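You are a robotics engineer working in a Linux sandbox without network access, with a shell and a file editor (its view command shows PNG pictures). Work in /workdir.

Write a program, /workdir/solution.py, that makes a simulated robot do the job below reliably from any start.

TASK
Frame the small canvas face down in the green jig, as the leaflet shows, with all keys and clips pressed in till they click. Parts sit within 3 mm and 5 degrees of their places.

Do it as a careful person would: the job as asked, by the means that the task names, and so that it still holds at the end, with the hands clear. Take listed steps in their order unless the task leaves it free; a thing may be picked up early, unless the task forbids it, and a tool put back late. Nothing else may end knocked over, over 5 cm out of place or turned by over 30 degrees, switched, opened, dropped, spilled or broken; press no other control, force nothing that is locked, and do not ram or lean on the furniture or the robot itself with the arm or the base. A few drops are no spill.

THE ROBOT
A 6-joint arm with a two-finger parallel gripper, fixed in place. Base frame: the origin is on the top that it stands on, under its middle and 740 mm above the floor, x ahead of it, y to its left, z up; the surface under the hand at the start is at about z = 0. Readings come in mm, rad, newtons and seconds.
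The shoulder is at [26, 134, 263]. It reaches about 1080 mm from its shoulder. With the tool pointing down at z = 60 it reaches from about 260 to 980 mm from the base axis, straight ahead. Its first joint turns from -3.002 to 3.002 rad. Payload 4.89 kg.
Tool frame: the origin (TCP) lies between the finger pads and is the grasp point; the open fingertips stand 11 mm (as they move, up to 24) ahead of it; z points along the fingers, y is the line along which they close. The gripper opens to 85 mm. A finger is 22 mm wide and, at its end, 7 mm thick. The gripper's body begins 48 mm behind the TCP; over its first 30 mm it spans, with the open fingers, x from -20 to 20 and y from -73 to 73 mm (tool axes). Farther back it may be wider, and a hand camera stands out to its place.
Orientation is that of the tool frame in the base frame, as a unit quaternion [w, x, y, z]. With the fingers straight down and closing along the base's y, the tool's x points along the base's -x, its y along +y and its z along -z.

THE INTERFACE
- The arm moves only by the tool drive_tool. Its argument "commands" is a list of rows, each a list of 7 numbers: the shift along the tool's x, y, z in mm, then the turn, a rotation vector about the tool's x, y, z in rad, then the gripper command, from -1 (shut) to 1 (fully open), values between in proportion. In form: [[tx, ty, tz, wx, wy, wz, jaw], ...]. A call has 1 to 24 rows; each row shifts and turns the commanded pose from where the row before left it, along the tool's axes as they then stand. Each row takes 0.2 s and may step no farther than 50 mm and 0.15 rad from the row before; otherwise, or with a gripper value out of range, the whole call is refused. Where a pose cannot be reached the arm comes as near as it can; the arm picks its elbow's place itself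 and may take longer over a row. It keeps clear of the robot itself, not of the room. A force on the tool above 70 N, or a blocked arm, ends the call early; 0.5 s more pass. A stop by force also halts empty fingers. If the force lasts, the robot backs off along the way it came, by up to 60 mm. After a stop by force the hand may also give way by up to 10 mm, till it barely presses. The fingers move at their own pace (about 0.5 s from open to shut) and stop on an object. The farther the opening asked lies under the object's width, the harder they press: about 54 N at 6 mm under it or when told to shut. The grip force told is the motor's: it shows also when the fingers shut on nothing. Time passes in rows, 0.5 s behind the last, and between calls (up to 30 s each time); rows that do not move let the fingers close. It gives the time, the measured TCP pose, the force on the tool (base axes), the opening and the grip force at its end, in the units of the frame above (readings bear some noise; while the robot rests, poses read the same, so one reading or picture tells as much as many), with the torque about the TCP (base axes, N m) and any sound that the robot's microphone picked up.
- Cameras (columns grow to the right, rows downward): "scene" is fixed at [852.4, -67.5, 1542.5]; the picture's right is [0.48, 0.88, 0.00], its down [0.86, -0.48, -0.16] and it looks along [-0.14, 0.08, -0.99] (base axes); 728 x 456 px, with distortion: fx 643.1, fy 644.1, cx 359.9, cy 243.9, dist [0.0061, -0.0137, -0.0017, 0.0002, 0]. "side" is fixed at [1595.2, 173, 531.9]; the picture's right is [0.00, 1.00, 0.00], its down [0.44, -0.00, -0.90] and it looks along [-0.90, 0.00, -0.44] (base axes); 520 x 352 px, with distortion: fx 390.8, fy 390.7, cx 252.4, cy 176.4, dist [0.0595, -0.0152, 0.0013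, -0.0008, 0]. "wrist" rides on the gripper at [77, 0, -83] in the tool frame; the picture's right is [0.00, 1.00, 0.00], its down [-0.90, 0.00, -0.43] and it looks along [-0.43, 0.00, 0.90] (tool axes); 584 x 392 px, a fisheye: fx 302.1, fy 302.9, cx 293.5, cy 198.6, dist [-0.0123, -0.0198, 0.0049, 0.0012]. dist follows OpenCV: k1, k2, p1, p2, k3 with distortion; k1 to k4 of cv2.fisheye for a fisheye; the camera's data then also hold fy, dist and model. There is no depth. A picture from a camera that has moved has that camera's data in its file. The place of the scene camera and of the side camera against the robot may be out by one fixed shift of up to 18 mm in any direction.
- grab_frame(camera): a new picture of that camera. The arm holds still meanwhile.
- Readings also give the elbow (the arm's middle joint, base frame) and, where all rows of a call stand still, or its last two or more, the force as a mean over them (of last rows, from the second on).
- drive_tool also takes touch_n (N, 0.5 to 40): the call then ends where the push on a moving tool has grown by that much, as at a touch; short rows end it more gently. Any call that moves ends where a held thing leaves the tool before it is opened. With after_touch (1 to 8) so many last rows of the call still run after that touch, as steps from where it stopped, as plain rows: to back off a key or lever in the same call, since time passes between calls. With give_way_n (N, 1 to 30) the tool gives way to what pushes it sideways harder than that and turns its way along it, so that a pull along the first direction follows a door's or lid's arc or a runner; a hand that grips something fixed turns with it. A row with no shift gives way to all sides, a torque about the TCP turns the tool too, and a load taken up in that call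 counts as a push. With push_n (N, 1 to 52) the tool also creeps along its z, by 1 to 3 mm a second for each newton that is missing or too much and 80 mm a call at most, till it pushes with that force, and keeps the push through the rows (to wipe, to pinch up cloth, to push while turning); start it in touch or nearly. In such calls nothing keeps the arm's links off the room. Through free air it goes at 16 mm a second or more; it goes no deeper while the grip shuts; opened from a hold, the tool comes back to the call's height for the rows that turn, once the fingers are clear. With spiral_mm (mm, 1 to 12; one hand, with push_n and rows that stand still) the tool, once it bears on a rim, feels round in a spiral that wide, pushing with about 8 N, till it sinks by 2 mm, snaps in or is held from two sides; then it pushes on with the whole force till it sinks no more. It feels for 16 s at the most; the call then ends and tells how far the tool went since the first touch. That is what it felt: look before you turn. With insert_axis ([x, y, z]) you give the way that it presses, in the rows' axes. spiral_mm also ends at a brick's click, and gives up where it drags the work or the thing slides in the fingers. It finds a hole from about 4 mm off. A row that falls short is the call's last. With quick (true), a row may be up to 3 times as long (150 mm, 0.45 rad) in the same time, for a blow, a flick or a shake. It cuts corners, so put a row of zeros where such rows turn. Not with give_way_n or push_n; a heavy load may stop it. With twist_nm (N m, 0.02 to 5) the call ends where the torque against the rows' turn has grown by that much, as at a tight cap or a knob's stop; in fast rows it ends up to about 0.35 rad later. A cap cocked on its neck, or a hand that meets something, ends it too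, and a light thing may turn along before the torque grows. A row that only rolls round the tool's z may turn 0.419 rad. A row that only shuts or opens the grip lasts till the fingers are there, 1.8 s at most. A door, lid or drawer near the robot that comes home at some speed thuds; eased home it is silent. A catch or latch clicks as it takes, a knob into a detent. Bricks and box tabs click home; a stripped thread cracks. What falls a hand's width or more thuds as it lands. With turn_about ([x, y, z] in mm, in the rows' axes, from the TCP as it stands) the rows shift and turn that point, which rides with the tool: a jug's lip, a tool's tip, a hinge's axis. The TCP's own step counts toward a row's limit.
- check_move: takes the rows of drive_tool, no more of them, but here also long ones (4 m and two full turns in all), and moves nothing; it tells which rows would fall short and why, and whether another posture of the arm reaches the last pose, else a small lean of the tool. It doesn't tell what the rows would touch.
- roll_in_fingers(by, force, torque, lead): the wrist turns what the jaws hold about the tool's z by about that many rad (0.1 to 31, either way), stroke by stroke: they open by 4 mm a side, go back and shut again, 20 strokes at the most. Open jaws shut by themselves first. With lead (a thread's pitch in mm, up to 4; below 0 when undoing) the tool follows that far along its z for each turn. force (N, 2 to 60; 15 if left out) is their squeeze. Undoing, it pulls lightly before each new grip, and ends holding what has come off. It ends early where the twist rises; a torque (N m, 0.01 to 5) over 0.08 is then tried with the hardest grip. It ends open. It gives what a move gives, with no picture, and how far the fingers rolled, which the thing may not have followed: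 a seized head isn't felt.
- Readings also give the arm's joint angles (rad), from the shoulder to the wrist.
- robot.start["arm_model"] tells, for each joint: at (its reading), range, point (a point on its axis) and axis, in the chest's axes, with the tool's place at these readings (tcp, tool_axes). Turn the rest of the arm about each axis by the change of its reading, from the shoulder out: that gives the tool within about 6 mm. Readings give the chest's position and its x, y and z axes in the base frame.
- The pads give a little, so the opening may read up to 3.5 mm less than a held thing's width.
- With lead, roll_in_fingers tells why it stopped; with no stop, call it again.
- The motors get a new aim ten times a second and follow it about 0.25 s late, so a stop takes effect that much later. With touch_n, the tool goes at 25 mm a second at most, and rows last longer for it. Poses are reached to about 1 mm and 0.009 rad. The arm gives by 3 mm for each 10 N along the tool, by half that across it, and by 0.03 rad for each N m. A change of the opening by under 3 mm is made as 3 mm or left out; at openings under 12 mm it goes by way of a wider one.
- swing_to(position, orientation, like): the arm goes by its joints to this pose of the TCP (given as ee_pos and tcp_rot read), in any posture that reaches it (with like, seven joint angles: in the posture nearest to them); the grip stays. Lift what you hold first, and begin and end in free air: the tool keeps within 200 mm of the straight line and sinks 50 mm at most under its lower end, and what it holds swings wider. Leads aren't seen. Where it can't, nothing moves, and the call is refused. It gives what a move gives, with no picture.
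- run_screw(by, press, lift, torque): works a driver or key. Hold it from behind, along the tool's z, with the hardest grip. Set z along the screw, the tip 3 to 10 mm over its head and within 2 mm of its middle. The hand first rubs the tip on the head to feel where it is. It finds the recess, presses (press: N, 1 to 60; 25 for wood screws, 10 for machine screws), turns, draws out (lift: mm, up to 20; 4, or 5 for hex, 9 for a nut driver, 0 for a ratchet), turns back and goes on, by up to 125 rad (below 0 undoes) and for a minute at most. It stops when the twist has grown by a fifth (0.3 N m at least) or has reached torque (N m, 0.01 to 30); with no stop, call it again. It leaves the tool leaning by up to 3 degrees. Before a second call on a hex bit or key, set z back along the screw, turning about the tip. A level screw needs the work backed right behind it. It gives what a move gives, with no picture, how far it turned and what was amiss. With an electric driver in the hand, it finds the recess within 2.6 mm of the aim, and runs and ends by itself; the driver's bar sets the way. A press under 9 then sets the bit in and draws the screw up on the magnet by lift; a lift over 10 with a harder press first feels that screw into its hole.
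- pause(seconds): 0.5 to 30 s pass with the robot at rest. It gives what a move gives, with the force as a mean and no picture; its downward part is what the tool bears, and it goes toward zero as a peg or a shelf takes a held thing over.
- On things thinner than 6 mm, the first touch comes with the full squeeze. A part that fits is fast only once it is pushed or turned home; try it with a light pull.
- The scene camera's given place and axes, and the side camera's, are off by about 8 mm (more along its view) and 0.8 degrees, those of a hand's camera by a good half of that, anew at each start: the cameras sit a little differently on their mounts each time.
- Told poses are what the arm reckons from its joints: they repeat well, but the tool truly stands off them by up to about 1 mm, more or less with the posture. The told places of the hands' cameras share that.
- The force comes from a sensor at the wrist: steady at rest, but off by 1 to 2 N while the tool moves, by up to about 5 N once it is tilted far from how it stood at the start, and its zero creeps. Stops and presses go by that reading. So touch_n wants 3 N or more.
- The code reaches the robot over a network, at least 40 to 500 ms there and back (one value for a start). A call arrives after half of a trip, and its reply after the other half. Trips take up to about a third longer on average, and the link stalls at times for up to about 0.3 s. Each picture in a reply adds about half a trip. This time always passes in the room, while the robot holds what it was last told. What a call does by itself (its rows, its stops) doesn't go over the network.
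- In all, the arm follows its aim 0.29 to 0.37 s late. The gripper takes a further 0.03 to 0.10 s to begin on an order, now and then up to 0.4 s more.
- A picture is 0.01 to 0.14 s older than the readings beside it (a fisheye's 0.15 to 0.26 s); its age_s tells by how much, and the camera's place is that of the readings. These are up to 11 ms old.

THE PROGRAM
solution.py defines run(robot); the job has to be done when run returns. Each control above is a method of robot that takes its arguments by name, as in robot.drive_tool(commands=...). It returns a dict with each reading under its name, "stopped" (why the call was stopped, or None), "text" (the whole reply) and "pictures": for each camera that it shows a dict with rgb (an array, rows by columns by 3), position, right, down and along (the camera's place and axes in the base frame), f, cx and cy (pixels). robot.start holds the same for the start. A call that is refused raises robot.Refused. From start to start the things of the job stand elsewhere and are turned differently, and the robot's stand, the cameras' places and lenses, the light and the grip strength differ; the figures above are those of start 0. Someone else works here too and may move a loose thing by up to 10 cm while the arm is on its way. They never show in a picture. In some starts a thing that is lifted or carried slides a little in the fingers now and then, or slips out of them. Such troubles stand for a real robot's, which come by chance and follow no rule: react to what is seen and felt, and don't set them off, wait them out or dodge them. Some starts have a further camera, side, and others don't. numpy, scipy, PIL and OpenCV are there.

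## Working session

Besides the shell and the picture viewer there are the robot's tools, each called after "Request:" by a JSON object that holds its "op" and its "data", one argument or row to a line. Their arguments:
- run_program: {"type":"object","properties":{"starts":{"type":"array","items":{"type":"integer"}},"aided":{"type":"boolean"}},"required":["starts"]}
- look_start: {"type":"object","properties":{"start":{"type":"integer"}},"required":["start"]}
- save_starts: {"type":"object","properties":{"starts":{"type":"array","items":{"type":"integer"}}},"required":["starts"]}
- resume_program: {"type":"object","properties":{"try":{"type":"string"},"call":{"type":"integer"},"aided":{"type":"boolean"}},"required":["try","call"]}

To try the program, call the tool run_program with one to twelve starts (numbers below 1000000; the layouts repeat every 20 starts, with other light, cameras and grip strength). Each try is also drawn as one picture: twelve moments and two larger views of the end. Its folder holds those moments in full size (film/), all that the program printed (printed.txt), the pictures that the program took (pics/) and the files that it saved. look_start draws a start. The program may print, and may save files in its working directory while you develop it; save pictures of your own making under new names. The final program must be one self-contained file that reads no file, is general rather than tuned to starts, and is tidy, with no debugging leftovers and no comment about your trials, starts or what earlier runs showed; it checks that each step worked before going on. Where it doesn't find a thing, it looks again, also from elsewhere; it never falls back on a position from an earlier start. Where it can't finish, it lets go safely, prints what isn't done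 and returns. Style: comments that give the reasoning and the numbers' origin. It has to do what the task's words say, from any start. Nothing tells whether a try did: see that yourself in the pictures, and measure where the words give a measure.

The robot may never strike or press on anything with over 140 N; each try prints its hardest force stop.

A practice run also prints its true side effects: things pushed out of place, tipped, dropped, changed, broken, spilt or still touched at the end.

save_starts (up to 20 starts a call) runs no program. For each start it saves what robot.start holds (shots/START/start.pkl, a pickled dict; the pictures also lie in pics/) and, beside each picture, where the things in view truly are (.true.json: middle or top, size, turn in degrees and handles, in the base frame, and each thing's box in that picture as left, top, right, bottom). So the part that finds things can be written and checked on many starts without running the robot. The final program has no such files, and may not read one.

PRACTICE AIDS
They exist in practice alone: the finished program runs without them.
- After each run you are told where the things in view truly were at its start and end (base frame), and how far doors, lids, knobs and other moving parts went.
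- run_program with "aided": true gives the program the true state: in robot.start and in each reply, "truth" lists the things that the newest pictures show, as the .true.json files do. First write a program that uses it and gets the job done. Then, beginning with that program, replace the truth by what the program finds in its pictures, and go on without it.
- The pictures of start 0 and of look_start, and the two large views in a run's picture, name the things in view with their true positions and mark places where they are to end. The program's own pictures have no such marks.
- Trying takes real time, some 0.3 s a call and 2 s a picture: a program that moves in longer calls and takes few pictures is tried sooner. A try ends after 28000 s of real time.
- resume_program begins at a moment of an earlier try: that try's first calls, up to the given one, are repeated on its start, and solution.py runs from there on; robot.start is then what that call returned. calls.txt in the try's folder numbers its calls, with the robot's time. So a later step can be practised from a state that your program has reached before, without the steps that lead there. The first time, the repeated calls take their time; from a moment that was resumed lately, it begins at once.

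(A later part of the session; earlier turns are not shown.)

Request:
{"op": "run_program", "data": {
  "starts": [141,142,143,144,145,146,148,149,150,152]
}}

```text
start 141: the program ran to its end; ended at 1425 s after 909 calls; force stops 0; side effects: none; picture: runs/075_start141/film.png
truly, at the start (base frame, mm): long frame moulding middle [392.0, -24.0, 12.0], turned 141.0 degrees; short frame moulding middle [331.0, -181.0, 12.0], turned 136.0 degrees; long frame moulding middle [345.0, -98.0, 12.0], turned -42.0 degrees; short frame moulding middle [276.0, -253.0, 12.0], turned -35.0 degrees; small canvas middle [886.0, 344.0, 9.0], turned 44.0 degrees; dovetail key middle [693.0, 319.0, 8.0], turned 103.0 degrees; canvas clip middle [662.0, 358.0, 7.0], turned 154.0 degrees; dovetail key middle [737.0, 271.0, 8.0], turned 137.0 degrees; canvas clip middle [955.0, 524.0, 7.0], turned -43.0 degrees; dovetail key middle [605.0, 370.0, 8.0], turned 84.0 degrees; canvas clip middle [636.0, 527.0, 7.0], turned -133.0 degrees; dovetail key middle [826.0, 623.0, 8.0], turned 102.0 degrees; canvas clip middle [501.0, 332.0, 7.0], turned -67.0 degrees
truly, at the end (base frame, mm): long frame moulding middle [671.0, 35.0, 24.0], turned 45.0 degrees; short frame moulding middle [692.0, 205.0, 24.0], turned 135.0 degrees; long frame moulding middle [524.0, 184.0, 24.0], turned -135.0 degrees; short frame moulding middle [502.0, 14.0, 24.0], turned -45.0 degrees; small canvas middle [598.0, 108.0, 27.0], turned 45.0 degrees; dovetail key middle [576.0, -65.0, 28.0], turned -45.0 degrees; canvas clip middle [687.0, 199.0, 37.0], turned 137.0 degrees; dovetail key middle [619.0, 284.0, 28.0], turned 135.0 degrees; canvas clip middle [508.0, 20.0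, 37.0], turned -45.0 degrees; dovetail key middle [771.0, 131.0, 28.0], turned 45.0 degrees; canvas clip middle [530.0, 178.0, 37.0], turned -134.0 degrees; dovetail key middle [424.0, 88.0, 28.0], turned 44.0 degrees; canvas clip middle [665.0, 41.0, 37.0], turned 45.0 degrees; leaflet middle [333.0, 373.0, 133.0], turned 44.0 degrees; clip holder middle [728.0, 488.0, 8.0], turned 45.0 degrees
trying again: stopped in row 5: the held thing left the tool; the commanded pose is now the measured one
trying again: what seemed to be a clip does not look like one
the canvas is framed

start 142: the program ran to its end; ended at 1379 s after 935 calls; force stops 0; side effects: none; picture: runs/075_start142/film.png
truly, at the start (base frame, mm): long frame moulding middle [396.0, -88.0, 12.0], turned 139.0 degrees; short frame moulding middle [273.0, -205.0, 12.0], turned -44.0 degrees; long frame moulding middle [306.0, -115.0, 12.0], turned -42.0 degrees; short frame moulding middle [252.0, -322.0, 12.0], turned -46.0 degrees; small canvas middle [864.0, 339.0, 9.0], turned 139.0 degrees; dovetail key middle [703.0, 279.0, 8.0], turned -150.0 degrees; canvas clip middle [523.0, 416.0, 7.0], turned -67.0 degrees; dovetail key middle [857.0, 163.0, 8.0], turned -45.0 degrees; canvas clip middle [546.0, 543.0, 7.0], turned 34.0 degrees; dovetail key middle [458.0, 228.0, 8.0], turned 167.0 degrees; canvas clip middle [772.0, 594.0, 7.0], turned 73.0 degrees; dovetail key middle [558.0, 456.0, 8.0], turned -53.0 degrees; canvas clip middle [596.0, 343.0, 7.0], turned 177.0 degrees; leaflet middle [279.0, 229.0, 133.0], turned 54.0 degrees; clip holder middle [693.0, 453.0, 8.0], turned 45.0 degrees
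truly, at the end (base frame, mm): long frame moulding middle [488.0, 149.0, 24.0], turned -135.0 degrees; short frame moulding middle [467.0, -21.0, 24.0], turned -45.0 degrees; long frame moulding middle [637.0, 1.0, 24.0], turned 45.0 degrees; short frame moulding middle [658.0, 169.0, 24.0], turned 135.0 degrees; small canvas middle [562.0, 75.0, 27.0], turned 45.0 degrees; dovetail key middle [737.0, 96.0, 28.0], turned -135.0 degrees; canvas clip middle [494.0, 142.0, 37.0], turned -135.0 degrees; dovetail key middle [584.0, 248.0, 28.0], turned -45.0 degrees; canvas clip middle [631.0, 7.0, 37.0], turned 44.0 degrees; dovetail key middle [542.0, -100.0, 28.0], turned 135.0 degrees; canvas clip middle [473.0, -15.0, 37.0], turned -45.0 degrees; dovetail key middle [388.0, 53.0, 28.0], turned -135.0 degrees; canvas clip middle [652.0, 164.0, 37.0], turned 134.0 degrees; leaflet middle [276.0, 231.0, 133.0], turned 54.0 degrees; clip holder middle [693.0, 453.0, 8.0], turned 45.0 degrees
trying again: there is no better place for the leaflet
trying again: there is no better place for the leaflet
the canvas is framed

start 143: the program ran to its end; ended at 1551 s after 947 calls; force stops 0; side effects: none; picture: runs/075_start143/film.png
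truly, at the start (base frame, mm): long frame moulding middle [409.0, -15.0, 12.0], turned 137.0 degrees; short frame moulding middle [318.0, -176.0, 12.0], turned 132.0 degrees; long frame moulding middle [323.0, -67.0, 12.0], turned -49.0 degrees; short frame moulding middle [231.0, -244.0, 12.0], turned -58.0 degrees; small canvas middle [865.0, 347.0, 9.0], turned 44.0 degrees; dovetail key middle [492.0, 308.0, 8.0], turned 71.0 degrees; canvas clip middle [455.0, 497.0, 7.0], turned 23.0 degrees; dovetail key middle [552.0, 405.0, 8.0], turned -131.0 degrees; canvas clip middle [796.0, 489.0, 7.0], turned -42.0 degrees; dovetail key middle [684.0, 315.0, 8.0], turned 42.0 degrees; canvas clip middle [613.0, 654.0, 7.0], turned 99.0 degrees; dovetail key middle [837.0, 634.0, 8.0], turned -113.0 degrees; canvas clip middle [927.0, 541.0, 7.0], turned -34.0 degrees; leaflet middle [297.0, 334.0, 133.0], turned 48.0 degrees; clip holder middle [693.0, 523.0, 8.0], turned 45.0 degrees
truly, at the end (base frame, mm): long frame moulding middle [488.0, 219.0, 24.0], turned -135.0 degrees; short frame moulding middle [657.0, 241.0, 24.0], turned 135.0 degrees; long frame moulding middle [636.0, 71.0, 24.0], turned 45.0 degrees; short frame moulding middle [467.0, 50.0, 24.0], turned -45.0 degrees; small canvas middle [561.0, 145.0, 27.0], turned 45.0 degrees; dovetail key middle [736.0, 167.0, 28.0], turned 45.0 degrees; canvas clip middle [494.0, 213.0, 37.0], turned -135.0 degrees; dovetail key middle [584.0, 319.0, 28.0], turned 135.0 degrees; canvas clip middle [630.0, 78.0, 37.0], turned 44.0 degrees; dovetail key middle [541.0, -28.0, 28.0], turned -45.0 degrees; canvas clip middle [651.0, 235.0, 37.0], turned 135.0 degrees; dovetail key middle [388.0, 124.0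, 28.0], turned -135.0 degrees; canvas clip middle [473.0, 56.0, 37.0], turned -46.0 degrees; leaflet middle [297.0, 335.0, 133.0], turned 48.0 degrees
the canvas is framed

start 144: the program ran to its end; ended at 1692 s after 951 calls; force stops 0; side effects: none; picture: runs/075_start144/film.png
truly, at the start (base frame, mm): long frame moulding middle [397.0, 0.0, 12.0], turned 134.0 degrees; short frame moulding middle [295.0, -144.0, 12.0], turned 133.0 degrees; long frame moulding middle [348.0, -76.0, 12.0], turned -41.0 degrees; short frame moulding middle [278.0, -290.0, 12.0], turned -32.0 degrees; small canvas middle [917.0, 339.0, 9.0], turned -145.0 degrees; dovetail key middle [653.0, 364.0, 8.0], turned -10.0 degrees; canvas clip middle [501.0, 469.0, 7.0], turned 49.0 degrees; dovetail key middle [842.0, 476.0, 8.0], turned -50.0 degrees; canvas clip middle [707.0, 644.0, 7.0], turned -109.0 degrees; dovetail key middle [888.0, 545.0, 8.0], turned 97.0 degrees; canvas clip middle [811.0, 193.0, 7.0], turned 69.0 degrees; dovetail key middle [505.0, 575.0, 8.0], turned 30.0 degrees; canvas clip middle [765.0, 409.0, 7.0], turned -133.0 degrees; leaflet middle [297.0, 297.0, 133.0], turned 41.0 degrees; clip holder middle [728.0, 488.0, 8.0], turned 45.0 degrees
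truly, at the end (base frame, mm): long frame moulding middle [524.0, 184.0, 24.0], turned -135.0 degrees; short frame moulding middle [503.0, 14.0, 24.0], turned -45.0 degrees; long frame moulding middle [672.0, 36.0, 24.0], turned 45.0 degrees; short frame moulding middle [693.0, 205.0, 24.0], turned 135.0 degrees; small canvas middle [598.0, 110.0, 27.0], turned 45.0 degrees; dovetail key middle [619.0, 284.0, 28.0], turned -45.0 degrees; canvas clip middle [509.0, 20.0, 37.0], turned -46.0 degrees; dovetail key middle [772.0, 131.0, 28.0], turned 45.0 degrees; canvas clip middle [666.0, 42.0, 37.0], turned 45.0 degrees; dovetail key middle [424.0, 89.0, 28.0], turned 45.0 degrees; canvas clip middle [687.0, 199.0, 37.0], turned 135.0 degrees; dovetail key middle [577.0, -65.0, 28.0], turned -45.0 degrees; canvas clip middle [530.0, 178.0, 37.0], turned -136.0 degrees; leaflet middle [296.0, 299.0, 133.0], turned 41.0 degrees
trying again: a clip has slipped in the fingers
the canvas is framed

start 145: the program ran to its end; ended at 1164 s after 832 calls; force stops 0; side effects: none; picture: runs/075_start145/film.png
truly, at the start (base frame, mm): long frame moulding middle [418.0, -32.0, 12.0], turned -43.0 degrees; short frame moulding middle [366.0, -205.0, 12.0], turned 141.0 degrees; long frame moulding middle [402.0, -109.0, 12.0], turned -44.0 degrees; short frame moulding middle [215.0, -228.0, 12.0], turned -40.0 degrees; small canvas middle [917.0, 346.0, 9.0], turned 39.0 degrees; dovetail key middle [494.0, 330.0, 8.0], turned -20.0 degrees; canvas clip middle [762.0, 434.0, 7.0], turned -97.0 degrees; dovetail key middle [715.0, 293.0, 8.0], turned 30.0 degrees; canvas clip middle [597.0, 450.0, 7.0], turned 140.0 degrees; dovetail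 key middle [545.0, 588.0, 8.0], turned -75.0 degrees; canvas clip middle [566.0, 529.0, 7.0], turned -126.0 degrees; dovetail key middle [694.0, 334.0, 8.0], turned 135.0 degrees; canvas clip middle [788.0, 644.0, 7.0], turned -57.0 degrees
truly, at the end (base frame, mm): long frame moulding middle [672.0, 36.0, 24.0], turned 45.0 degrees; short frame moulding middle [693.0, 205.0, 24.0], turned 135.0 degrees; long frame moulding middle [524.0, 184.0, 24.0], turned -135.0 degrees; short frame moulding middle [503.0, 15.0, 24.0], turned -45.0 degrees; small canvas middle [598.0, 110.0, 27.0], turned -135.0 degrees; dovetail key middle [577.0, -64.0, 28.0], turned -45.0 degrees; canvas clip middle [530.0, 178.0, 37.0], turned -136.0 degrees; dovetail key middle [772.0, 131.0, 28.0], turned 45.0 degrees; canvas clip middle [666.0, 42.0, 37.0], turned 44.0 degrees; dovetail key middle [424.0, 88.0, 28.0], turned -136.0 degrees; canvas clip middle [687.0, 199.0, 37.0], turned 135.0 degrees; dovetail key middle [619.0, 284.0, 28.0], turned 135.0 degrees; canvas clip middle [509.0, 21.0, 37.0], turned -45.0 degrees; leaflet middle [331.0, 379.0, 133.0], turned 44.0 degrees; clip holder middle [728.0, 488.0, 8.0], turned 45.0 degrees
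the canvas is framed

start 146: the program ran to its end; ended at 1284 s after 896 calls; force stops 0; side effects: none; picture: runs/075_start146/film.png
truly, at the start (base frame, mm): long frame moulding middle [292.0, 162.0, 12.0], turned -178.0 degrees; short frame moulding middle [379.0, 12.0, 12.0], turned -179.0 degrees; long frame moulding middle [339.0, 84.0, 12.0], turned -4.0 degrees; short frame moulding middle [389.0, -88.0, 12.0], turned 17.0 degrees; small canvas middle [430.0, 815.0, 9.0], turned -66.0 degrees; dovetail key middle [512.0, 633.0, 8.0], turned -28.0 degrees; canvas clip middle [434.0, 635.0, 7.0], turned -68.0 degrees; dovetail key middle [331.0, 621.0, 8.0], turned 121.0 degrees; canvas clip middle [237.0, 875.0, 7.0], turned -157.0 degrees; dovetail key middle [20.0, 736.0, 8.0], turned 114.0 degrees; canvas clip middle [141.0, 499.0, 7.0], turned 57.0 degrees; dovetail key middle [241.0, 665.0, 8.0], turned -160.0 degrees; canvas clip middle [267.0, 721.0, 7.0], turned -75.0 degrees; leaflet middle [-24.0, 400.0, 133.0], turned 90.0 degrees; clip holder middle [170.0, 760.0, 8.0], turned 90.0 degrees
truly, at the end (base frame, mm): long frame moulding middle [240.0, 400.0, 24.0], turned -90.0 degrees; short frame moulding middle [345.0, 535.0, 24.0], turned 180.0 degrees; long frame moulding middle [450.0, 401.0, 24.0], turned 90.0 degrees; short frame moulding middle [345.0, 266.0, 24.0], turned 0.0 degrees; small canvas middle [345.0, 400.0, 27.0], turned 90.0 degrees; dovetail key middle [237.0, 262.0, 28.0], turned 89.0 degrees; canvas clip middle [441.0, 401.0, 37.0], turned 90.0 degrees; dovetail key middle [453.0, 539.0, 28.0], turned 90.0 degrees; canvas clip middle [345.0, 274.0, 37.0], turned -1.0 degrees;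 dovetail key middle [453.0, 262.0, 28.0], turned 0.0 degrees; canvas clip middle [345.0, 526.0, 37.0], turned 180.0 degrees; dovetail key middle [237.0, 538.0, 28.0], turned 180.0 degrees; canvas clip middle [249.0, 400.0, 37.0], turned -92.0 degrees; leaflet middle [-26.0, 415.0, 133.0], turned 90.0 degrees; clip holder middle [170.0, 760.0, 8.0], turned 90.0 degrees
trying again: what seemed to be a clip does not look like one
trying again: the jaws did not close on a clip as they should
the canvas is framed

start 148: the program ran to its end; ended at 1488 s after 954 calls; force stops 0; side effects: none; picture: runs/075_start148/film.png
truly, at the start (base frame, mm): long frame moulding middle [458.0, -78.0, 12.0], turned 139.0 degrees; short frame moulding middle [324.0, -170.0, 12.0], turned 135.0 degrees; long frame moulding middle [373.0, -101.0, 12.0], turned -47.0 degrees; short frame moulding middle [258.0, -190.0, 12.0], turned 135.0 degrees; small canvas middle [949.0, 349.0, 9.0], turned -134.0 degrees; dovetail key middle [564.0, 381.0, 8.0], turned -139.0 degrees; canvas clip middle [840.0, 450.0, 7.0], turned -178.0 degrees; dovetail key middle [848.0, 92.0, 8.0], turned 33.0 degrees; canvas clip middle [568.0, 531.0, 7.0], turned 95.0 degrees; dovetail key middle [852.0, 221.0, 8.0], turned -155.0 degrees; canvas clip middle [699.0, 353.0, 7.0], turned -19.0 degrees; dovetail key middle [870.0, 568.0, 8.0], turned 118.0 degrees; canvas clip middle [636.0, 612.0, 7.0], turned -162.0 degrees; leaflet middle [315.0, 259.0, 133.0], turned 49.0 degrees; proof sheet middle [35.0, 672.0, 160.0], its own corners [[215.0, 703.0, 160.0], [66.0, 851.0, 160.0], [-144.0, 641.0, 160.0], [5.0, 493.0, 160.0]], 100% lying open
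truly, at the end (base frame, mm): long frame moulding middle [523.0, 183.0, 24.0], turned -135.0 degrees; short frame moulding middle [693.0, 204.0, 24.0], turned 135.0 degrees; long frame moulding middle [672.0, 35.0, 24.0], turned 45.0 degrees; short frame moulding middle [503.0, 14.0, 24.0], turned -45.0 degrees; small canvas middle [597.0, 109.0, 27.0], turned -135.0 degrees; dovetail key middle [619.0, 283.0, 28.0], turned 134.0 degrees; canvas clip middle [530.0, 177.0, 37.0], turned -134.0 degrees; dovetail key middle [772.0, 131.0, 28.0], turned 45.0 degrees; canvas clip middle [687.0, 198.0, 37.0], turned 136.0 degrees; dovetail key middle [577.0, -65.0, 28.0], turned 135.0 degrees; canvas clip middle [666.0, 41.0, 37.0], turned 45.0 degrees; dovetail key middle [423.0, 88.0, 28.0], turned 45.0 degrees; canvas clip middle [509.0, 20.0, 37.0], turned -44.0 degrees; leaflet middle [313.0, 261.0, 133.0], turned 49.0 degrees
the canvas is framed

start 149: the program ran to its end; ended at 1277 s after 941 calls; force stops 0; side effects: none; picture: runs/075_start149/film.png
truly, at the start (base frame, mm): long frame moulding middle [323.0, 272.0, 12.0], turned -10.0 degrees; short frame moulding middle [352.0, 109.0, 12.0], turned 180.0 degrees; long frame moulding middle [377.0, 184.0, 12.0], turned 2.0 degrees; short frame moulding middle [393.0, 43.0, 12.0], turned 4.0 degrees; small canvas middle [465.0, 872.0, 9.0], turned -89.0 degrees; dovetail key middle [290.0, 965.0, 8.0], turned 119.0 degrees; canvas clip middle [176.0, 461.0, 7.0], turned 30.0 degrees; dovetail key middle [233.0, 748.0, 8.0], turned 12.0 degrees; canvas clip middle [-17.0, 777.0, 7.0], turned 113.0 degrees; dovetail key middle [290.0, 804.0, 8.0], turned 73.0 degrees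; canvas clip middle [71.0, 694.0, 7.0], turned 67.0 degrees; dovetail key middle [277.0, 900.0, 8.0], turned -75.0 degrees; canvas clip middle [98.0, 755.0, 7.0], turned -10.0 degrees
truly, at the end (base frame, mm): long frame moulding middle [450.0, 500.0, 24.0], turned 90.0 degrees; short frame moulding middle [345.0, 635.0, 24.0], turned 180.0 degrees; long frame moulding middle [240.0, 500.0, 24.0], turned -90.0 degrees; short frame moulding middle [345.0, 365.0, 24.0], turned 0.0 degrees; small canvas middle [344.0, 500.0, 27.0], turned -90.0 degrees; dovetail key middle [237.0, 362.0, 28.0], turned 89.0 degrees; canvas clip middle [441.0, 500.0, 37.0], turned 90.0 degrees; dovetail key middle [237.0, 638.0, 28.0], turned -1.0 degrees; canvas clip middle [345.0, 374.0, 37.0], turned 1.0 degrees; dovetail key middle [453.0, 362.0, 28.0], turned 1.0 degrees; canvas clip middle [345.0, 626.0, 37.0], turned 180.0 degrees; dovetail key middle [453.0, 638.0, 28.0], turned -89.0 degrees; canvas clip middle [249.0, 500.0, 37.0], turned -90.0 degrees; leaflet middle [2.0, 429.0, 133.0], turned 96.0 degrees
the canvas is framed

start 150: the program ran to its end; ended at 1164 s after 833 calls; force stops 0; side effects: none; picture: runs/075_start150/film.png
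truly, at the start (base frame, mm): long frame moulding middle [369.0, 240.0, 12.0], turned 51.0 degrees; short frame moulding middle [289.0, -138.0, 12.0], turned 133.0 degrees; long frame moulding middle [310.0, -18.0, 12.0], turned -57.0 degrees; short frame moulding middle [249.0, -217.0, 12.0], turned -41.0 degrees; small canvas middle [870.0, 380.0, 9.0], turned -132.0 degrees; dovetail key middle [774.0, 237.0, 8.0], turned -179.0 degrees; canvas clip middle [861.0, 606.0, 7.0], turned -4.0 degrees; dovetail key middle [502.0, 389.0, 8.0], turned -122.0 degrees; canvas clip middle [705.0, 640.0, 7.0], turned -41.0 degrees; dovetail key middle [759.0, 499.0, 8.0], turned 124.0 degrees; canvas clip middle [675.0, 396.0, 7.0], turned -92.0 degrees; dovetail key middle [549.0, 493.0, 8.0], turned -57.0 degrees; canvas clip middle [733.0, 441.0, 7.0], turned -138.0 degrees
truly, at the end (base frame, mm): long frame moulding middle [488.0, 219.0, 24.0], turned -135.0 degrees; short frame moulding middle [467.0, 49.0, 24.0], turned -45.0 degrees; long frame moulding middle [637.0, 71.0, 24.0], turned 45.0 degrees; short frame moulding middle [658.0, 240.0, 24.0], turned 135.0 degrees; small canvas middle [562.0, 144.0, 27.0], turned -135.0 degrees; dovetail key middle [584.0, 319.0, 28.0], turned 134.0 degrees; canvas clip middle [473.0, 56.0, 37.0], turned -43.0 degrees; dovetail key middle [541.0, -29.0, 28.0], turned 137.0 degrees; canvas clip middle [652.0, 234.0, 37.0], turned 134.0 degrees; dovetail key middle [388.0, 123.0, 28.0], turned 45.0 degrees; canvas clip middle [630.0, 77.0, 37.0], turned 46.0 degrees; dovetail key middle [737.0, 166.0, 28.0], turned -135.0 degrees; canvas clip middle [494.0, 212.0, 37.0], turned -136.0 degrees; leaflet middle [280.0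, 373.0, 133.0], turned 44.0 degrees; clip holder middle [693.0, 523.0, 8.0], turned 45.0 degrees
trying again: stopped in row 5: the held thing left the tool; the commanded pose is now the measured one
the canvas is framed

start 152: the program ran to its end; ended at 1302 s after 897 calls; force stops 0; side effects: none; picture: runs/075_start152/film.png
truly, at the start (base frame, mm): long frame moulding middle [350.0, 160.0, 12.0], turned 179.0 degrees; short frame moulding middle [391.0, 12.0, 12.0], turned -179.0 degrees; long frame moulding middle [321.0, 94.0, 12.0], turned 2.0 degrees; short frame moulding middle [418.0, -68.0, 12.0], turned -1.0 degrees; small canvas middle [426.0, 749.0, 9.0], turned 90.0 degrees; dovetail key middle [275.0, 779.0, 8.0], turned -113.0 degrees; canvas clip middle [127.0, 443.0, 7.0], turned 154.0 degrees; dovetail key middle [267.0, 670.0, 8.0], turned -61.0 degrees; canvas clip middle [58.0, 892.0, 7.0], turned 76.0 degrees; dovetail key middle [93.0, 716.0, 8.0], turned 96.0 degrees; canvas clip middle [267.0, 586.0, 9.0], turned 70.0 degrees; dovetail key middle [121.0, 561.0, 8.0], turned -150.0 degrees; canvas clip middle [27.0, 685.0, 7.0], turned 128.0 degrees; leaflet middle [-14.0, 410.0, 133.0], turned 91.0 degrees
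truly, at the end (base frame, mm): long frame moulding middle [240.0, 401.0, 24.0], turned -90.0 degrees; short frame moulding middle [345.0, 535.0, 24.0], turned 180.0 degrees; long frame moulding middle [450.0, 400.0, 24.0], turned 90.0 degrees; short frame moulding middle [345.0, 266.0, 24.0], turned 0.0 degrees; small canvas middle [345.0, 400.0, 27.0], turned 90.0 degrees; dovetail key middle [237.0, 263.0, 28.0], turned -89.0 degrees; canvas clip middle [442.0, 400.0, 37.0], turned 90.0 degrees; dovetail key middle [454.0, 538.0, 28.0], turned -89.0 degrees; canvas clip middle [345.0, 275.0, 37.0], turned -1.0 degrees; dovetail key middle [453.0, 262.0, 28.0], turned 0.0 degrees; canvas clip middle [345.0, 526.0, 37.0], turned -180.0 degrees; dovetail key middle [237.0, 538.0, 28.0], turned 178.0 degrees; canvas clip middle [249.0, 401.0, 37.0], turned -90.0 degrees; leaflet middle [-16.0, 411.0, 133.0], turned 90.0 degrees
the canvas is framed
```

View /workdir/runs/075_start141/film.png

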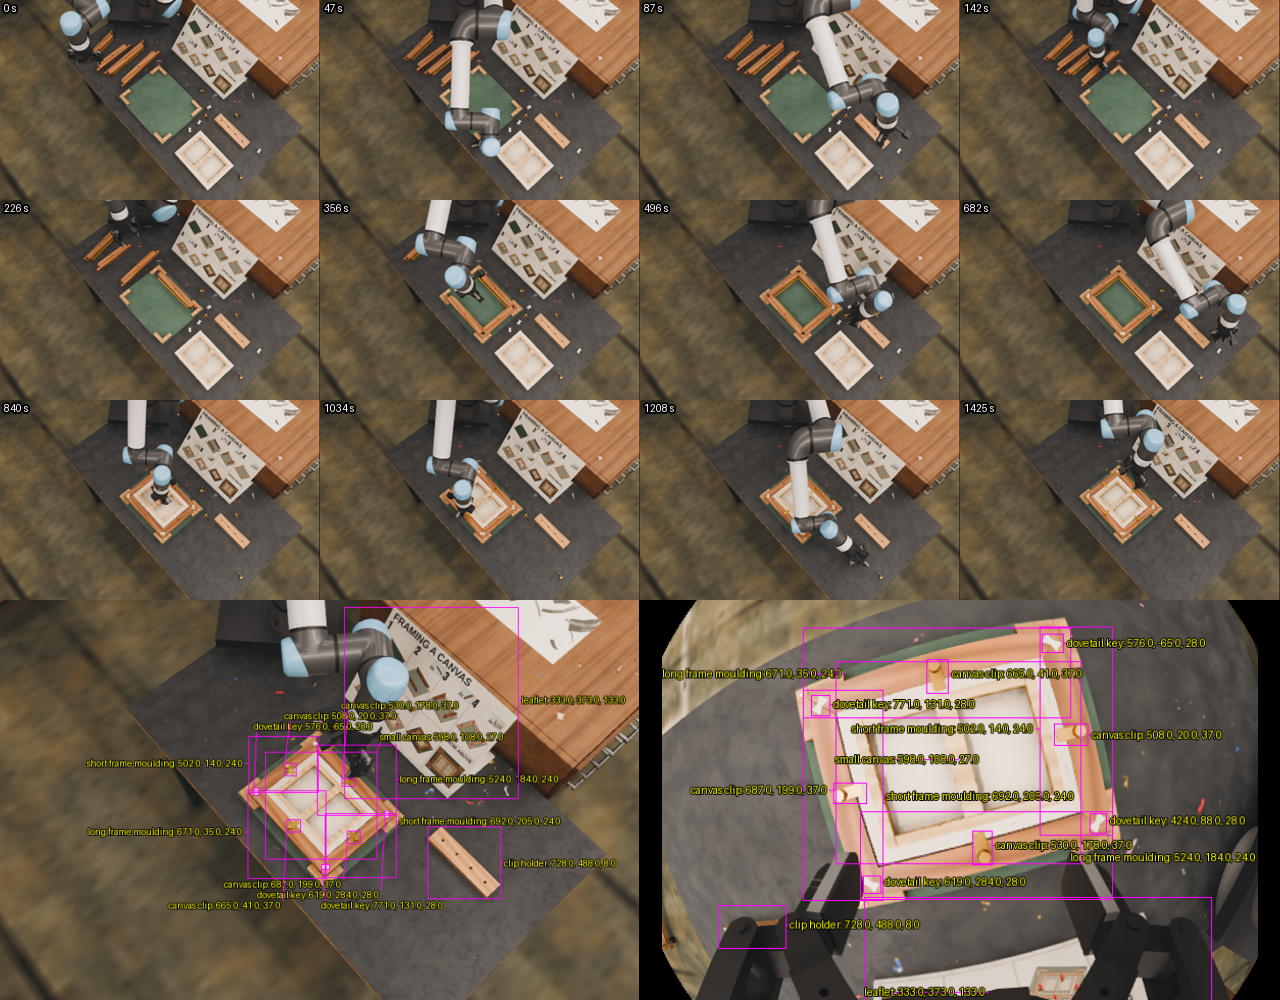

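```bash
cd /workdir && ls runs/075_start141 && ls runs/075_start141/film | head -20 && ls runs/075_start141/pics | wc -l; df -h /workdir | tail -1
```

```text
calls.txt
film
film.png
pics
printed.txt
solution.py
00_0s.png
01_47s.png
02_87s.png
03_142s.png
04_226s.png
05_356s.png
06_496s.png
07_682s.png
08_840s.png
09_1034s.png
10_1208s.png
11_1425s.png
186
/dev/vda        252G   19G   63G  24% /
```

Request:
{"op": "run_program", "data": {
  "starts": [153,154,155,156,157,158,159,160,227,161]
}}

```text
start 153: the program ran to its end; ended at 1416 s after 934 calls; force stops 0; side effects: none; picture: runs/076_start153/film.png
truly, at the start (base frame, mm): long frame moulding middle [462.0, -79.0, 12.0], turned 131.0 degrees; short frame moulding middle [351.0, -198.0, 12.0], turned 132.0 degrees; long frame moulding middle [398.0, -130.0, 12.0], turned -45.0 degrees; short frame moulding middle [271.0, -259.0, 12.0], turned 130.0 degrees; small canvas middle [867.0, 304.0, 9.0], turned -42.0 degrees; dovetail key middle [686.0, 369.0, 8.0], turned 55.0 degrees; canvas clip middle [636.0, 651.0, 7.0], turned 11.0 degrees; dovetail key middle [666.0, 535.0, 8.0], turned 84.0 degrees; canvas clip middle [559.0, 305.0, 7.0], turned -41.0 degrees; dovetail key middle [970.0, 490.0, 8.0], turned 59.0 degrees; canvas clip middle [613.0, 479.0, 7.0], turned -46.0 degrees; dovetail key middle [879.0, 529.0, 8.0], turned 126.0 degrees; canvas clip middle [599.0, 350.0, 7.0], turned -172.0 degrees; leaflet middle [373.0, 331.0, 133.0], turned 46.0 degrees
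truly, at the end (base frame, mm): long frame moulding middle [524.0, 184.0, 24.0], turned -135.0 degrees; short frame moulding middle [693.0, 205.0, 24.0], turned 135.0 degrees; long frame moulding middle [672.0, 36.0, 24.0], turned 45.0 degrees; short frame moulding middle [503.0, 16.0, 24.0], turned -45.0 degrees; small canvas middle [598.0, 110.0, 27.0], turned -135.0 degrees; dovetail key middle [577.0, -63.0, 28.0], turned -45.0 degrees; canvas clip middle [509.0, 22.0, 37.0], turned -43.0 degrees; dovetail key middle [619.0, 284.0, 28.0], turned -45.0 degrees; canvas clip middle [666.0, 42.0, 37.0], turned 45.0 degrees; dovetail key middle [772.0, 131.0, 28.0], turned 45.0 degrees; canvas clip middle [530.0, 178.0, 37.0], turned -135.0 degrees; dovetail key middle [424.0, 89.0, 28.0], turned 45.0 degrees; canvas clip middle [687.0, 199.0, 37.0], turned 136.0 degrees; leaflet middle [370.0, 333.0, 133.0], turned 45.0 degrees
the canvas is framed

start 154: the program ran to its end; ended at 1459 s after 1005 calls; force stops 0; side effects: none; picture: runs/076_start154/film.png
truly, at the start (base frame, mm): long frame moulding middle [336.0, 269.0, 12.0], turned 176.0 degrees; short frame moulding middle [335.0, 105.0, 12.0], turned -180.0 degrees; long frame moulding middle [335.0, 167.0, 12.0], turned -1.0 degrees; short frame moulding middle [405.0, 23.0, 12.0], turned -11.0 degrees; small canvas middle [386.0, 933.0, 9.0], turned -1.0 degrees; dovetail key middle [177.0, 671.0, 8.0], turned -50.0 degrees; canvas clip middle [267.0, 789.0, 7.0], turned 78.0 degrees; dovetail key middle [35.0, 739.0, 8.0], turned -170.0 degrees; canvas clip middle [97.0, 861.0, 7.0], turned 154.0 degrees; dovetail key middle [128.0, 707.0, 8.0], turned 149.0 degrees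; canvas clip middle [211.0, 740.0, 7.0], turned -101.0 degrees; dovetail key middle [429.0, 765.0, 8.0], turned 89.0 degrees; canvas clip middle [139.0, 555.0, 7.0], turned 61.0 degrees
truly, at the end (base frame, mm): long frame moulding middle [450.0, 500.0, 24.0], turned 90.0 degrees; short frame moulding middle [346.0, 635.0, 24.0], turned -180.0 degrees; long frame moulding middle [241.0, 500.0, 24.0], turned -90.0 degrees; short frame moulding middle [345.0, 365.0, 24.0], turned 0.0 degrees; small canvas middle [345.0, 500.0, 27.0], turned -90.0 degrees; dovetail key middle [453.0, 638.0, 28.0], turned 90.0 degrees; canvas clip middle [345.0, 374.0, 37.0], turned -2.0 degrees; dovetail key middle [237.0, 362.0, 28.0], turned -90.0 degrees; canvas clip middle [345.0, 626.0, 37.0], turned 179.0 degrees; dovetail key middle [238.0, 638.0, 28.0], turned 180.0 degrees; canvas clip middle [249.0, 500.0, 37.0], turned -90.0 degrees; dovetail key middle [453.0, 362.0, 28.0], turned 1.0 degrees; canvas clip middle [441.0, 500.0, 37.0], turned 87.0 degrees; leaflet middle [-6.0, 478.0, 133.0], turned 92.0 degrees; clip holder middle [170.0, 860.0, 8.0], turned 90.0 degrees
trying again: stopped in row 13: the held thing left the tool; the commanded pose is now the measured one
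trying again: stopped in row 5: the held thing left the tool; the commanded pose is now the measured one
trying again: stopped in row 6: the held thing left the tool; the commanded pose is now the measured one
trying again: the fingers met something beside a key
the canvas is framed

start 155: the program ran to its end; ended at 1442 s after 950 calls; force stops 1, the hardest at 70 N; side effects: none; picture: runs/076_start155/film.png
truly, at the start (base frame, mm): long frame moulding middle [397.0, -14.0, 12.0], turned 129.0 degrees; short frame moulding middle [335.0, -175.0, 12.0], turned 127.0 degrees; long frame moulding middle [404.0, -133.0, 12.0], turned -46.0 degrees; short frame moulding middle [259.0, -264.0, 12.0], turned -28.0 degrees; small canvas middle [913.0, 327.0, 9.0], turned 39.0 degrees; dovetail key middle [809.0, 464.0, 8.0], turned 96.0 degrees; canvas clip middle [569.0, 348.0, 7.0], turned -99.0 degrees; dovetail key middle [879.0, 576.0, 8.0], turned 123.0 degrees; canvas clip middle [789.0, 221.0, 7.0], turned -120.0 degrees; dovetail key middle [850.0, 144.0, 8.0], turned -17.0 degrees; canvas clip middle [581.0, 575.0, 7.0], turned -160.0 degrees; dovetail key middle [585.0, 451.0, 8.0], turned -129.0 degrees; canvas clip middle [502.0, 301.0, 7.0], turned 24.0 degrees; leaflet middle [298.0, 316.0, 133.0], turned 45.0 degrees; clip holder middle [728.0, 488.0, 8.0], turned 45.0 degrees
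truly, at the end (base frame, mm): long frame moulding middle [524.0, 184.0, 24.0], turned -135.0 degrees; short frame moulding middle [693.0, 205.0, 24.0], turned 135.0 degrees; long frame moulding middle [672.0, 36.0, 24.0], turned 45.0 degrees; short frame moulding middle [503.0, 15.0, 24.0], turned -45.0 degrees; small canvas middle [598.0, 110.0, 27.0], turned -135.0 degrees; dovetail key middle [772.0, 131.0, 28.0], turned 46.0 degrees; canvas clip middle [687.0, 199.0, 37.0], turned 135.0 degrees; dovetail key middle [424.0, 89.0, 28.0], turned 45.0 degrees; canvas clip middle [530.0, 178.0, 37.0], turned -135.0 degrees; dovetail key middle [577.0, -64.0, 28.0], turned -45.0 degrees; canvas clip middle [509.0, 21.0, 37.0], turned -45.0 degrees; dovetail key middle [620.0, 283.0, 28.0], turned 135.0 degrees; canvas clip middle [666.0, 42.0, 37.0], turned 44.0 degrees; leaflet middle [298.0, 318.0, 133.0], turned 45.0 degrees; clip holder middle [728.0, 488.0, 8.0], turned 45.0 degrees
the canvas is framed

start 156: the program ran to its end; ended at 1204 s after 865 calls; force stops 0; side effects: none; picture: runs/076_start156/film.png
truly, at the start (base frame, mm): long frame moulding middle [372.0, 155.0, 12.0], turned -4.0 degrees; short frame moulding middle [353.0, 10.0, 12.0], turned -176.0 degrees; long frame moulding middle [334.0, 80.0, 12.0], turned 0.0 degrees; short frame moulding middle [369.0, -111.0, 12.0], turned 4.0 degrees; small canvas middle [426.0, 773.0, 9.0], turned 96.0 degrees; dovetail key middle [129.0, 453.0, 8.0], turned -39.0 degrees; canvas clip middle [128.0, 622.0, 7.0], turned 47.0 degrees; dovetail key middle [281.0, 619.0, 8.0], turned -26.0 degrees; canvas clip middle [376.0, 586.0, 9.0], turned 70.0 degrees;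 dovetail key middle [128.0, 935.0, 8.0], turned 0.0 degrees; canvas clip middle [36.0, 673.0, 7.0], turned -63.0 degrees; dovetail key middle [107.0, 891.0, 8.0], turned 6.0 degrees; canvas clip middle [258.0, 737.0, 7.0], turned 13.0 degrees; leaflet middle [-14.0, 406.0, 133.0], turned 90.0 degrees
truly, at the end (base frame, mm): long frame moulding middle [450.0, 400.0, 24.0], turned 90.0 degrees; short frame moulding middle [345.0, 266.0, 24.0], turned 0.0 degrees; long frame moulding middle [240.0, 401.0, 24.0], turned -90.0 degrees; short frame moulding middle [345.0, 535.0, 24.0], turned 180.0 degrees; small canvas middle [346.0, 400.0, 27.0], turned 90.0 degrees; dovetail key middle [453.0, 262.0, 28.0], turned 0.0 degrees; canvas clip middle [345.0, 526.0, 37.0], turned -180.0 degrees; dovetail key middle [237.0, 538.0, 28.0], turned 0.0 degrees; canvas clip middle [345.0, 274.0, 37.0], turned -1.0 degrees; dovetail key middle [237.0, 263.0, 28.0], turned 90.0 degrees; canvas clip middle [249.0, 401.0, 37.0], turned -89.0 degrees; dovetail key middle [453.0, 538.0, 28.0], turned 90.0 degrees; canvas clip middle [441.0, 400.0, 37.0], turned 90.0 degrees; leaflet middle [-17.0, 406.0, 133.0], turned 90.0 degrees; clip holder middle [170.0, 760.0, 8.0], turned 90.0 degrees
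the canvas is framed

start 157: the program ran to its end; ended at 1403 s after 1019 calls; force stops 0; side effects: none; picture: runs/076_start157/film.png
truly, at the start (base frame, mm): long frame moulding middle [399.0, -10.0, 12.0], turned 128.0 degrees; short frame moulding middle [321.0, -163.0, 12.0], turned 141.0 degrees; long frame moulding middle [292.0, -23.0, 12.0], turned -44.0 degrees; short frame moulding middle [241.0, -222.0, 12.0], turned -54.0 degrees; small canvas middle [927.0, 317.0, 9.0], turned 46.0 degrees; dovetail key middle [859.0, 562.0, 8.0], turned 133.0 degrees; canvas clip middle [847.0, 468.0, 7.0], turned -16.0 degrees; dovetail key middle [518.0, 317.0, 8.0], turned -118.0 degrees; canvas clip middle [726.0, 337.0, 7.0], turned -110.0 degrees; dovetail key middle [905.0, 594.0, 8.0], turned 166.0 degrees; canvas clip middle [606.0, 497.0, 7.0], turned -175.0 degrees; dovetail key middle [595.0, 394.0, 8.0], turned -48.0 degrees; canvas clip middle [718.0, 617.0, 7.0], turned 172.0 degrees; leaflet middle [325.0, 320.0, 133.0], turned 43.0 degrees
truly, at the end (base frame, mm): long frame moulding middle [524.0, 184.0, 24.0], turned -135.0 degrees; short frame moulding middle [693.0, 205.0, 24.0], turned 135.0 degrees; long frame moulding middle [672.0, 36.0, 24.0], turned 45.0 degrees; short frame moulding middle [503.0, 14.0, 24.0], turned -45.0 degrees; small canvas middle [597.0, 110.0, 27.0], turned 45.0 degrees; dovetail key middle [772.0, 131.0, 28.0], turned -134.0 degrees; canvas clip middle [509.0, 20.0, 37.0], turned -46.0 degrees; dovetail key middle [577.0, -65.0, 28.0], turned 134.0 degrees; canvas clip middle [530.0, 178.0, 37.0], turned -135.0 degrees; dovetail key middle [424.0, 89.0, 28.0], turned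 -135.0 degrees; canvas clip middle [666.0, 42.0, 37.0], turned 45.0 degrees; dovetail key middle [619.0, 284.0, 28.0], turned -45.0 degrees; canvas clip middle [687.0, 199.0, 37.0], turned 135.0 degrees; leaflet middle [324.0, 321.0, 133.0], turned 43.0 degrees; clip holder middle [728.0, 488.0, 8.0], turned 45.0 degrees
trying again: a key cannot be taken where it lies
the canvas is framed

start 158: the program ran to its end; ended at 1616 s after 1008 calls; force stops 0; side effects: none; picture: runs/076_start158/film.png
truly, at the start (base frame, mm): long frame moulding middle [369.0, -65.0, 12.0], turned 127.0 degrees; short frame moulding middle [263.0, -192.0, 12.0], turned 133.0 degrees; long frame moulding middle [344.0, -169.0, 12.0], turned -44.0 degrees; short frame moulding middle [238.0, -271.0, 12.0], turned -50.0 degrees; small canvas middle [840.0, 291.0, 9.0], turned -124.0 degrees; dovetail key middle [518.0, 257.0, 8.0], turned 93.0 degrees; canvas clip middle [904.0, 519.0, 7.0], turned -160.0 degrees; dovetail key middle [525.0, 456.0, 8.0], turned -113.0 degrees; canvas clip middle [507.0, 311.0, 7.0], turned -35.0 degrees; dovetail key middle [646.0, 319.0, 8.0], turned 116.0 degrees; canvas clip middle [947.0, 466.0, 7.0], turned -106.0 degrees; dovetail key middle [486.0, 397.0, 8.0], turned 169.0 degrees; canvas clip middle [706.0, 609.0, 7.0], turned 21.0 degrees; leaflet middle [309.0, 259.0, 133.0], turned 47.0 degrees; clip holder middle [693.0, 453.0, 8.0], turned 45.0 degrees
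truly, at the end (base frame, mm): long frame moulding middle [488.0, 148.0, 24.0], turned -135.0 degrees; short frame moulding middle [467.0, -21.0, 24.0], turned -45.0 degrees; long frame moulding middle [636.0, 1.0, 24.0], turned 45.0 degrees; short frame moulding middle [657.0, 170.0, 24.0], turned 135.0 degrees; small canvas middle [562.0, 75.0, 27.0], turned -135.0 degrees; dovetail key middle [541.0, -99.0, 28.0], turned -44.0 degrees; canvas clip middle [630.0, 6.0, 37.0], turned 46.0 degrees; dovetail key middle [736.0, 96.0, 28.0], turned -135.0 degrees; canvas clip middle [494.0, 142.0, 37.0], turned -135.0 degrees; dovetail key middle [388.0, 53.0, 28.0], turned 45.0 degrees; canvas clip middle [651.0, 164.0, 37.0], turned 135.0 degrees; dovetail key middle [584.0, 249.0, 28.0], turned 135.0 degrees; canvas clip middle [473.0, -15.0, 37.0], turned -46.0 degrees; leaflet middle [309.0, 261.0, 133.0], turned 47.0 degrees; clip holder middle [693.0, 453.0, 8.0], turned 45.0 degrees
the canvas is framed

start 159: the program ran to its end; ended at 1001 s after 776 calls; force stops 0; side effects: none; picture: runs/076_start159/film.png
truly, at the start (base frame, mm): long frame moulding middle [439.0, -44.0, 12.0], turned 138.0 degrees; short frame moulding middle [263.0, -116.0, 12.0], turned 135.0 degrees; long frame moulding middle [339.0, -94.0, 12.0], turned -47.0 degrees; short frame moulding middle [237.0, -251.0, 12.0], turned -31.0 degrees; small canvas middle [934.0, 397.0, 9.0], turned 59.0 degrees; dovetail key middle [517.0, 382.0, 8.0], turned -85.0 degrees; canvas clip middle [513.0, 565.0, 7.0], turned 9.0 degrees; dovetail key middle [677.0, 317.0, 8.0], turned -49.0 degrees; canvas clip middle [713.0, 379.0, 7.0], turned -111.0 degrees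; dovetail key middle [588.0, 640.0, 8.0], turned 0.0 degrees; canvas clip middle [652.0, 639.0, 7.0], turned -43.0 degrees; dovetail key middle [832.0, 256.0, 8.0], turned -43.0 degrees; canvas clip middle [795.0, 225.0, 7.0], turned 11.0 degrees
truly, at the end (base frame, mm): long frame moulding middle [489.0, 219.0, 24.0], turned -135.0 degrees; short frame moulding middle [468.0, 50.0, 24.0], turned -45.0 degrees; long frame moulding middle [637.0, 71.0, 24.0], turned 45.0 degrees; short frame moulding middle [658.0, 240.0, 24.0], turned 135.0 degrees; small canvas middle [562.0, 145.0, 27.0], turned 45.0 degrees; dovetail key middle [542.0, -29.0, 28.0], turned 135.0 degrees; canvas clip middle [652.0, 234.0, 37.0], turned 135.0 degrees; dovetail key middle [389.0, 124.0, 28.0], turned 45.0 degrees; canvas clip middle [495.0, 213.0, 37.0], turned -136.0 degrees; dovetail key middle [584.0, 319.0, 28.0], turned -45.0 degrees; canvas clip middle [631.0, 77.0, 37.0], turned 45.0 degrees; dovetail key middle [737.0, 166.0, 28.0], turned 45.0 degrees; canvas clip middle [474.0, 56.0, 37.0], turned -45.0 degrees; leaflet middle [301.0, 406.0, 133.0], turned 45.0 degrees; clip holder middle [693.0, 523.0, 8.0], turned 45.0 degrees
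the canvas is framed

start 160: the program ran to its end; ended at 1621 s after 961 calls; force stops 0; side effects: none; picture: runs/076_start160/film.png
truly, at the start (base frame, mm): long frame moulding middle [391.0, -26.0, 12.0], turned 136.0 degrees; short frame moulding middle [298.0, -134.0, 12.0], turned 134.0 degrees; long frame moulding middle [387.0, -135.0, 12.0], turned -46.0 degrees; short frame moulding middle [267.0, -258.0, 12.0], turned -25.0 degrees; small canvas middle [939.0, 392.0, 9.0], turned -121.0 degrees; dovetail key middle [782.0, 244.0, 8.0], turned -44.0 degrees; canvas clip middle [482.0, 278.0, 7.0], turned -42.0 degrees; dovetail key middle [807.0, 645.0, 8.0], turned 75.0 degrees; canvas clip middle [686.0, 357.0, 7.0], turned -128.0 degrees; dovetail key middle [816.0, 212.0, 8.0], turned 86.0 degrees; canvas clip middle [594.0, 388.0, 7.0], turned 110.0 degrees; dovetail key middle [610.0, 496.0, 8.0], turned 46.0 degrees; canvas clip middle [561.0, 464.0, 7.0], turned -150.0 degrees; leaflet middle [310.0, 310.0, 133.0], turned 48.0 degrees; clip holder middle [728.0, 488.0, 8.0], turned 45.0 degrees
truly, at the end (base frame, mm): long frame moulding middle [524.0, 183.0, 24.0], turned -135.0 degrees; short frame moulding middle [503.0, 14.0, 24.0], turned -45.0 degrees; long frame moulding middle [672.0, 36.0, 24.0], turned 45.0 degrees; short frame moulding middle [693.0, 204.0, 24.0], turned 135.0 degrees; small canvas middle [598.0, 109.0, 27.0], turned -135.0 degrees; dovetail key middle [619.0, 283.0, 28.0], turned -47.0 degrees; canvas clip middle [666.0, 42.0, 37.0], turned 44.0 degrees; dovetail key middle [424.0, 88.0, 28.0], turned 45.0 degrees; canvas clip middle [530.0, 178.0, 37.0], turned -135.0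 degrees; dovetail key middle [772.0, 131.0, 28.0], turned 45.0 degrees; canvas clip middle [687.0, 198.0, 37.0], turned 135.0 degrees; dovetail key middle [577.0, -64.0, 28.0], turned -45.0 degrees; canvas clip middle [509.0, 21.0, 37.0], turned -43.0 degrees; leaflet middle [310.0, 310.0, 133.0], turned 48.0 degrees
the canvas is framed

start 227: the program ran to its end; ended at 1432 s after 841 calls; force stops 0; side effects: none; picture: runs/076_start227/film.png
truly, at the start (base frame, mm): long frame moulding middle [356.0, 168.0, 12.0], turned -173.0 degrees; short frame moulding middle [339.0, -2.0, 12.0], turned 179.0 degrees; long frame moulding middle [378.0, 75.0, 12.0], turned -5.0 degrees; short frame moulding middle [379.0, -104.0, 12.0], turned -16.0 degrees; small canvas middle [400.0, 809.0, 9.0], turned 91.0 degrees; dovetail key middle [477.0, 635.0, 8.0], turned -69.0 degrees; canvas clip middle [149.0, 414.0, 7.0], turned -80.0 degrees; dovetail key middle [279.0, 799.0, 8.0], turned 97.0 degrees; canvas clip middle [53.0, 695.0, 7.0], turned -40.0 degrees; dovetail key middle [153.0, 566.0, 8.0], turned -16.0 degrees; canvas clip middle [173.0, 744.0, 17.0], turned 74.0 degrees; dovetail key middle [209.0, 833.0, 8.0], turned -75.0 degrees; canvas clip middle [292.0, 618.0, 7.0], turned -93.0 degrees
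truly, at the end (base frame, mm): long frame moulding middle [450.0, 400.0, 24.0], turned 90.0 degrees; short frame moulding middle [346.0, 535.0, 24.0], turned -180.0 degrees; long frame moulding middle [241.0, 400.0, 24.0], turned -90.0 degrees; short frame moulding middle [346.0, 265.0, 24.0], turned 0.0 degrees; small canvas middle [345.0, 399.0, 27.0], turned 90.0 degrees; dovetail key middle [238.0, 538.0, 28.0], turned 179.0 degrees; canvas clip middle [345.0, 274.0, 37.0], turned 1.0 degrees; dovetail key middle [453.0, 538.0, 28.0], turned 90.0 degrees; canvas clip middle [346.0, 526.0, 37.0], turned -180.0 degrees; dovetail key middle [454.0, 262.0, 28.0], turned 0.0 degrees; canvas clip middle [250.0, 400.0, 37.0], turned -92.0 degrees; dovetail key middle [238.0, 262.0, 28.0], turned -90.0 degrees; canvas clip middle [441.0, 400.0, 37.0], turned 90.0 degrees; leaflet middle [-13.0, 416.0, 133.0], turned 90.0 degrees; clip holder middle [153.0, 748.0, 8.0], turned 90.0 degrees
trying again: a clip was not where it had been
trying again: a clip was not where it had been
trying again: a clip was not where it had been
the canvas is framed

start 161: the program ran to its end; ended at 1276 s after 872 calls; force stops 0; side effects: none; picture: runs/076_start161/film.png
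truly, at the start (base frame, mm): long frame moulding middle [392.0, -24.0, 12.0], turned 141.0 degrees; short frame moulding middle [331.0, -181.0, 12.0], turned 136.0 degrees; long frame moulding middle [345.0, -98.0, 12.0], turned -42.0 degrees; short frame moulding middle [276.0, -253.0, 12.0], turned -35.0 degrees; small canvas middle [886.0, 344.0, 9.0], turned 44.0 degrees; dovetail key middle [693.0, 319.0, 8.0], turned 103.0 degrees; canvas clip middle [662.0, 358.0, 7.0], turned 154.0 degrees; dovetail key middle [737.0, 271.0, 8.0], turned 137.0 degrees; canvas clip middle [955.0, 524.0, 7.0], turned -43.0 degrees; dovetail key middle [605.0, 370.0, 8.0], turned 84.0 degrees; canvas clip middle [636.0, 527.0, 7.0], turned -133.0 degrees; dovetail key middle [826.0, 623.0, 8.0], turned 102.0 degrees; canvas clip middle [501.0, 332.0, 7.0], turned -67.0 degrees; leaflet middle [337.0, 370.0, 133.0], turned 45.0 degrees
truly, at the end (base frame, mm): long frame moulding middle [524.0, 183.0, 24.0], turned -135.0 degrees; short frame moulding middle [693.0, 204.0, 24.0], turned 135.0 degrees; long frame moulding middle [671.0, 35.0, 24.0], turned 45.0 degrees; short frame moulding middle [503.0, 14.0, 24.0], turned -45.0 degrees; small canvas middle [597.0, 109.0, 27.0], turned 45.0 degrees; dovetail key middle [576.0, -65.0, 28.0], turned -45.0 degrees; canvas clip middle [508.0, 20.0, 37.0], turned -43.0 degrees; dovetail key middle [619.0, 283.0, 28.0], turned 133.0 degrees; canvas clip middle [687.0, 198.0, 37.0], turned 137.0 degrees; dovetail key middle [771.0, 130.0, 28.0], turned 45.0 degrees; canvas clip middle [530.0, 177.0, 37.0], turned -134.0 degrees; dovetail key middle [424.0, 88.0, 28.0], turned 45.0 degrees; canvas clip middle [665.0, 41.0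, 37.0], turned 45.0 degrees; leaflet middle [336.0, 371.0, 133.0], turned 44.0 degrees; clip holder middle [728.0, 488.0, 8.0], turned 45.0 degrees
trying again: a clip was not where it had been
trying again: a clip was not where it had been
the canvas is framed
```

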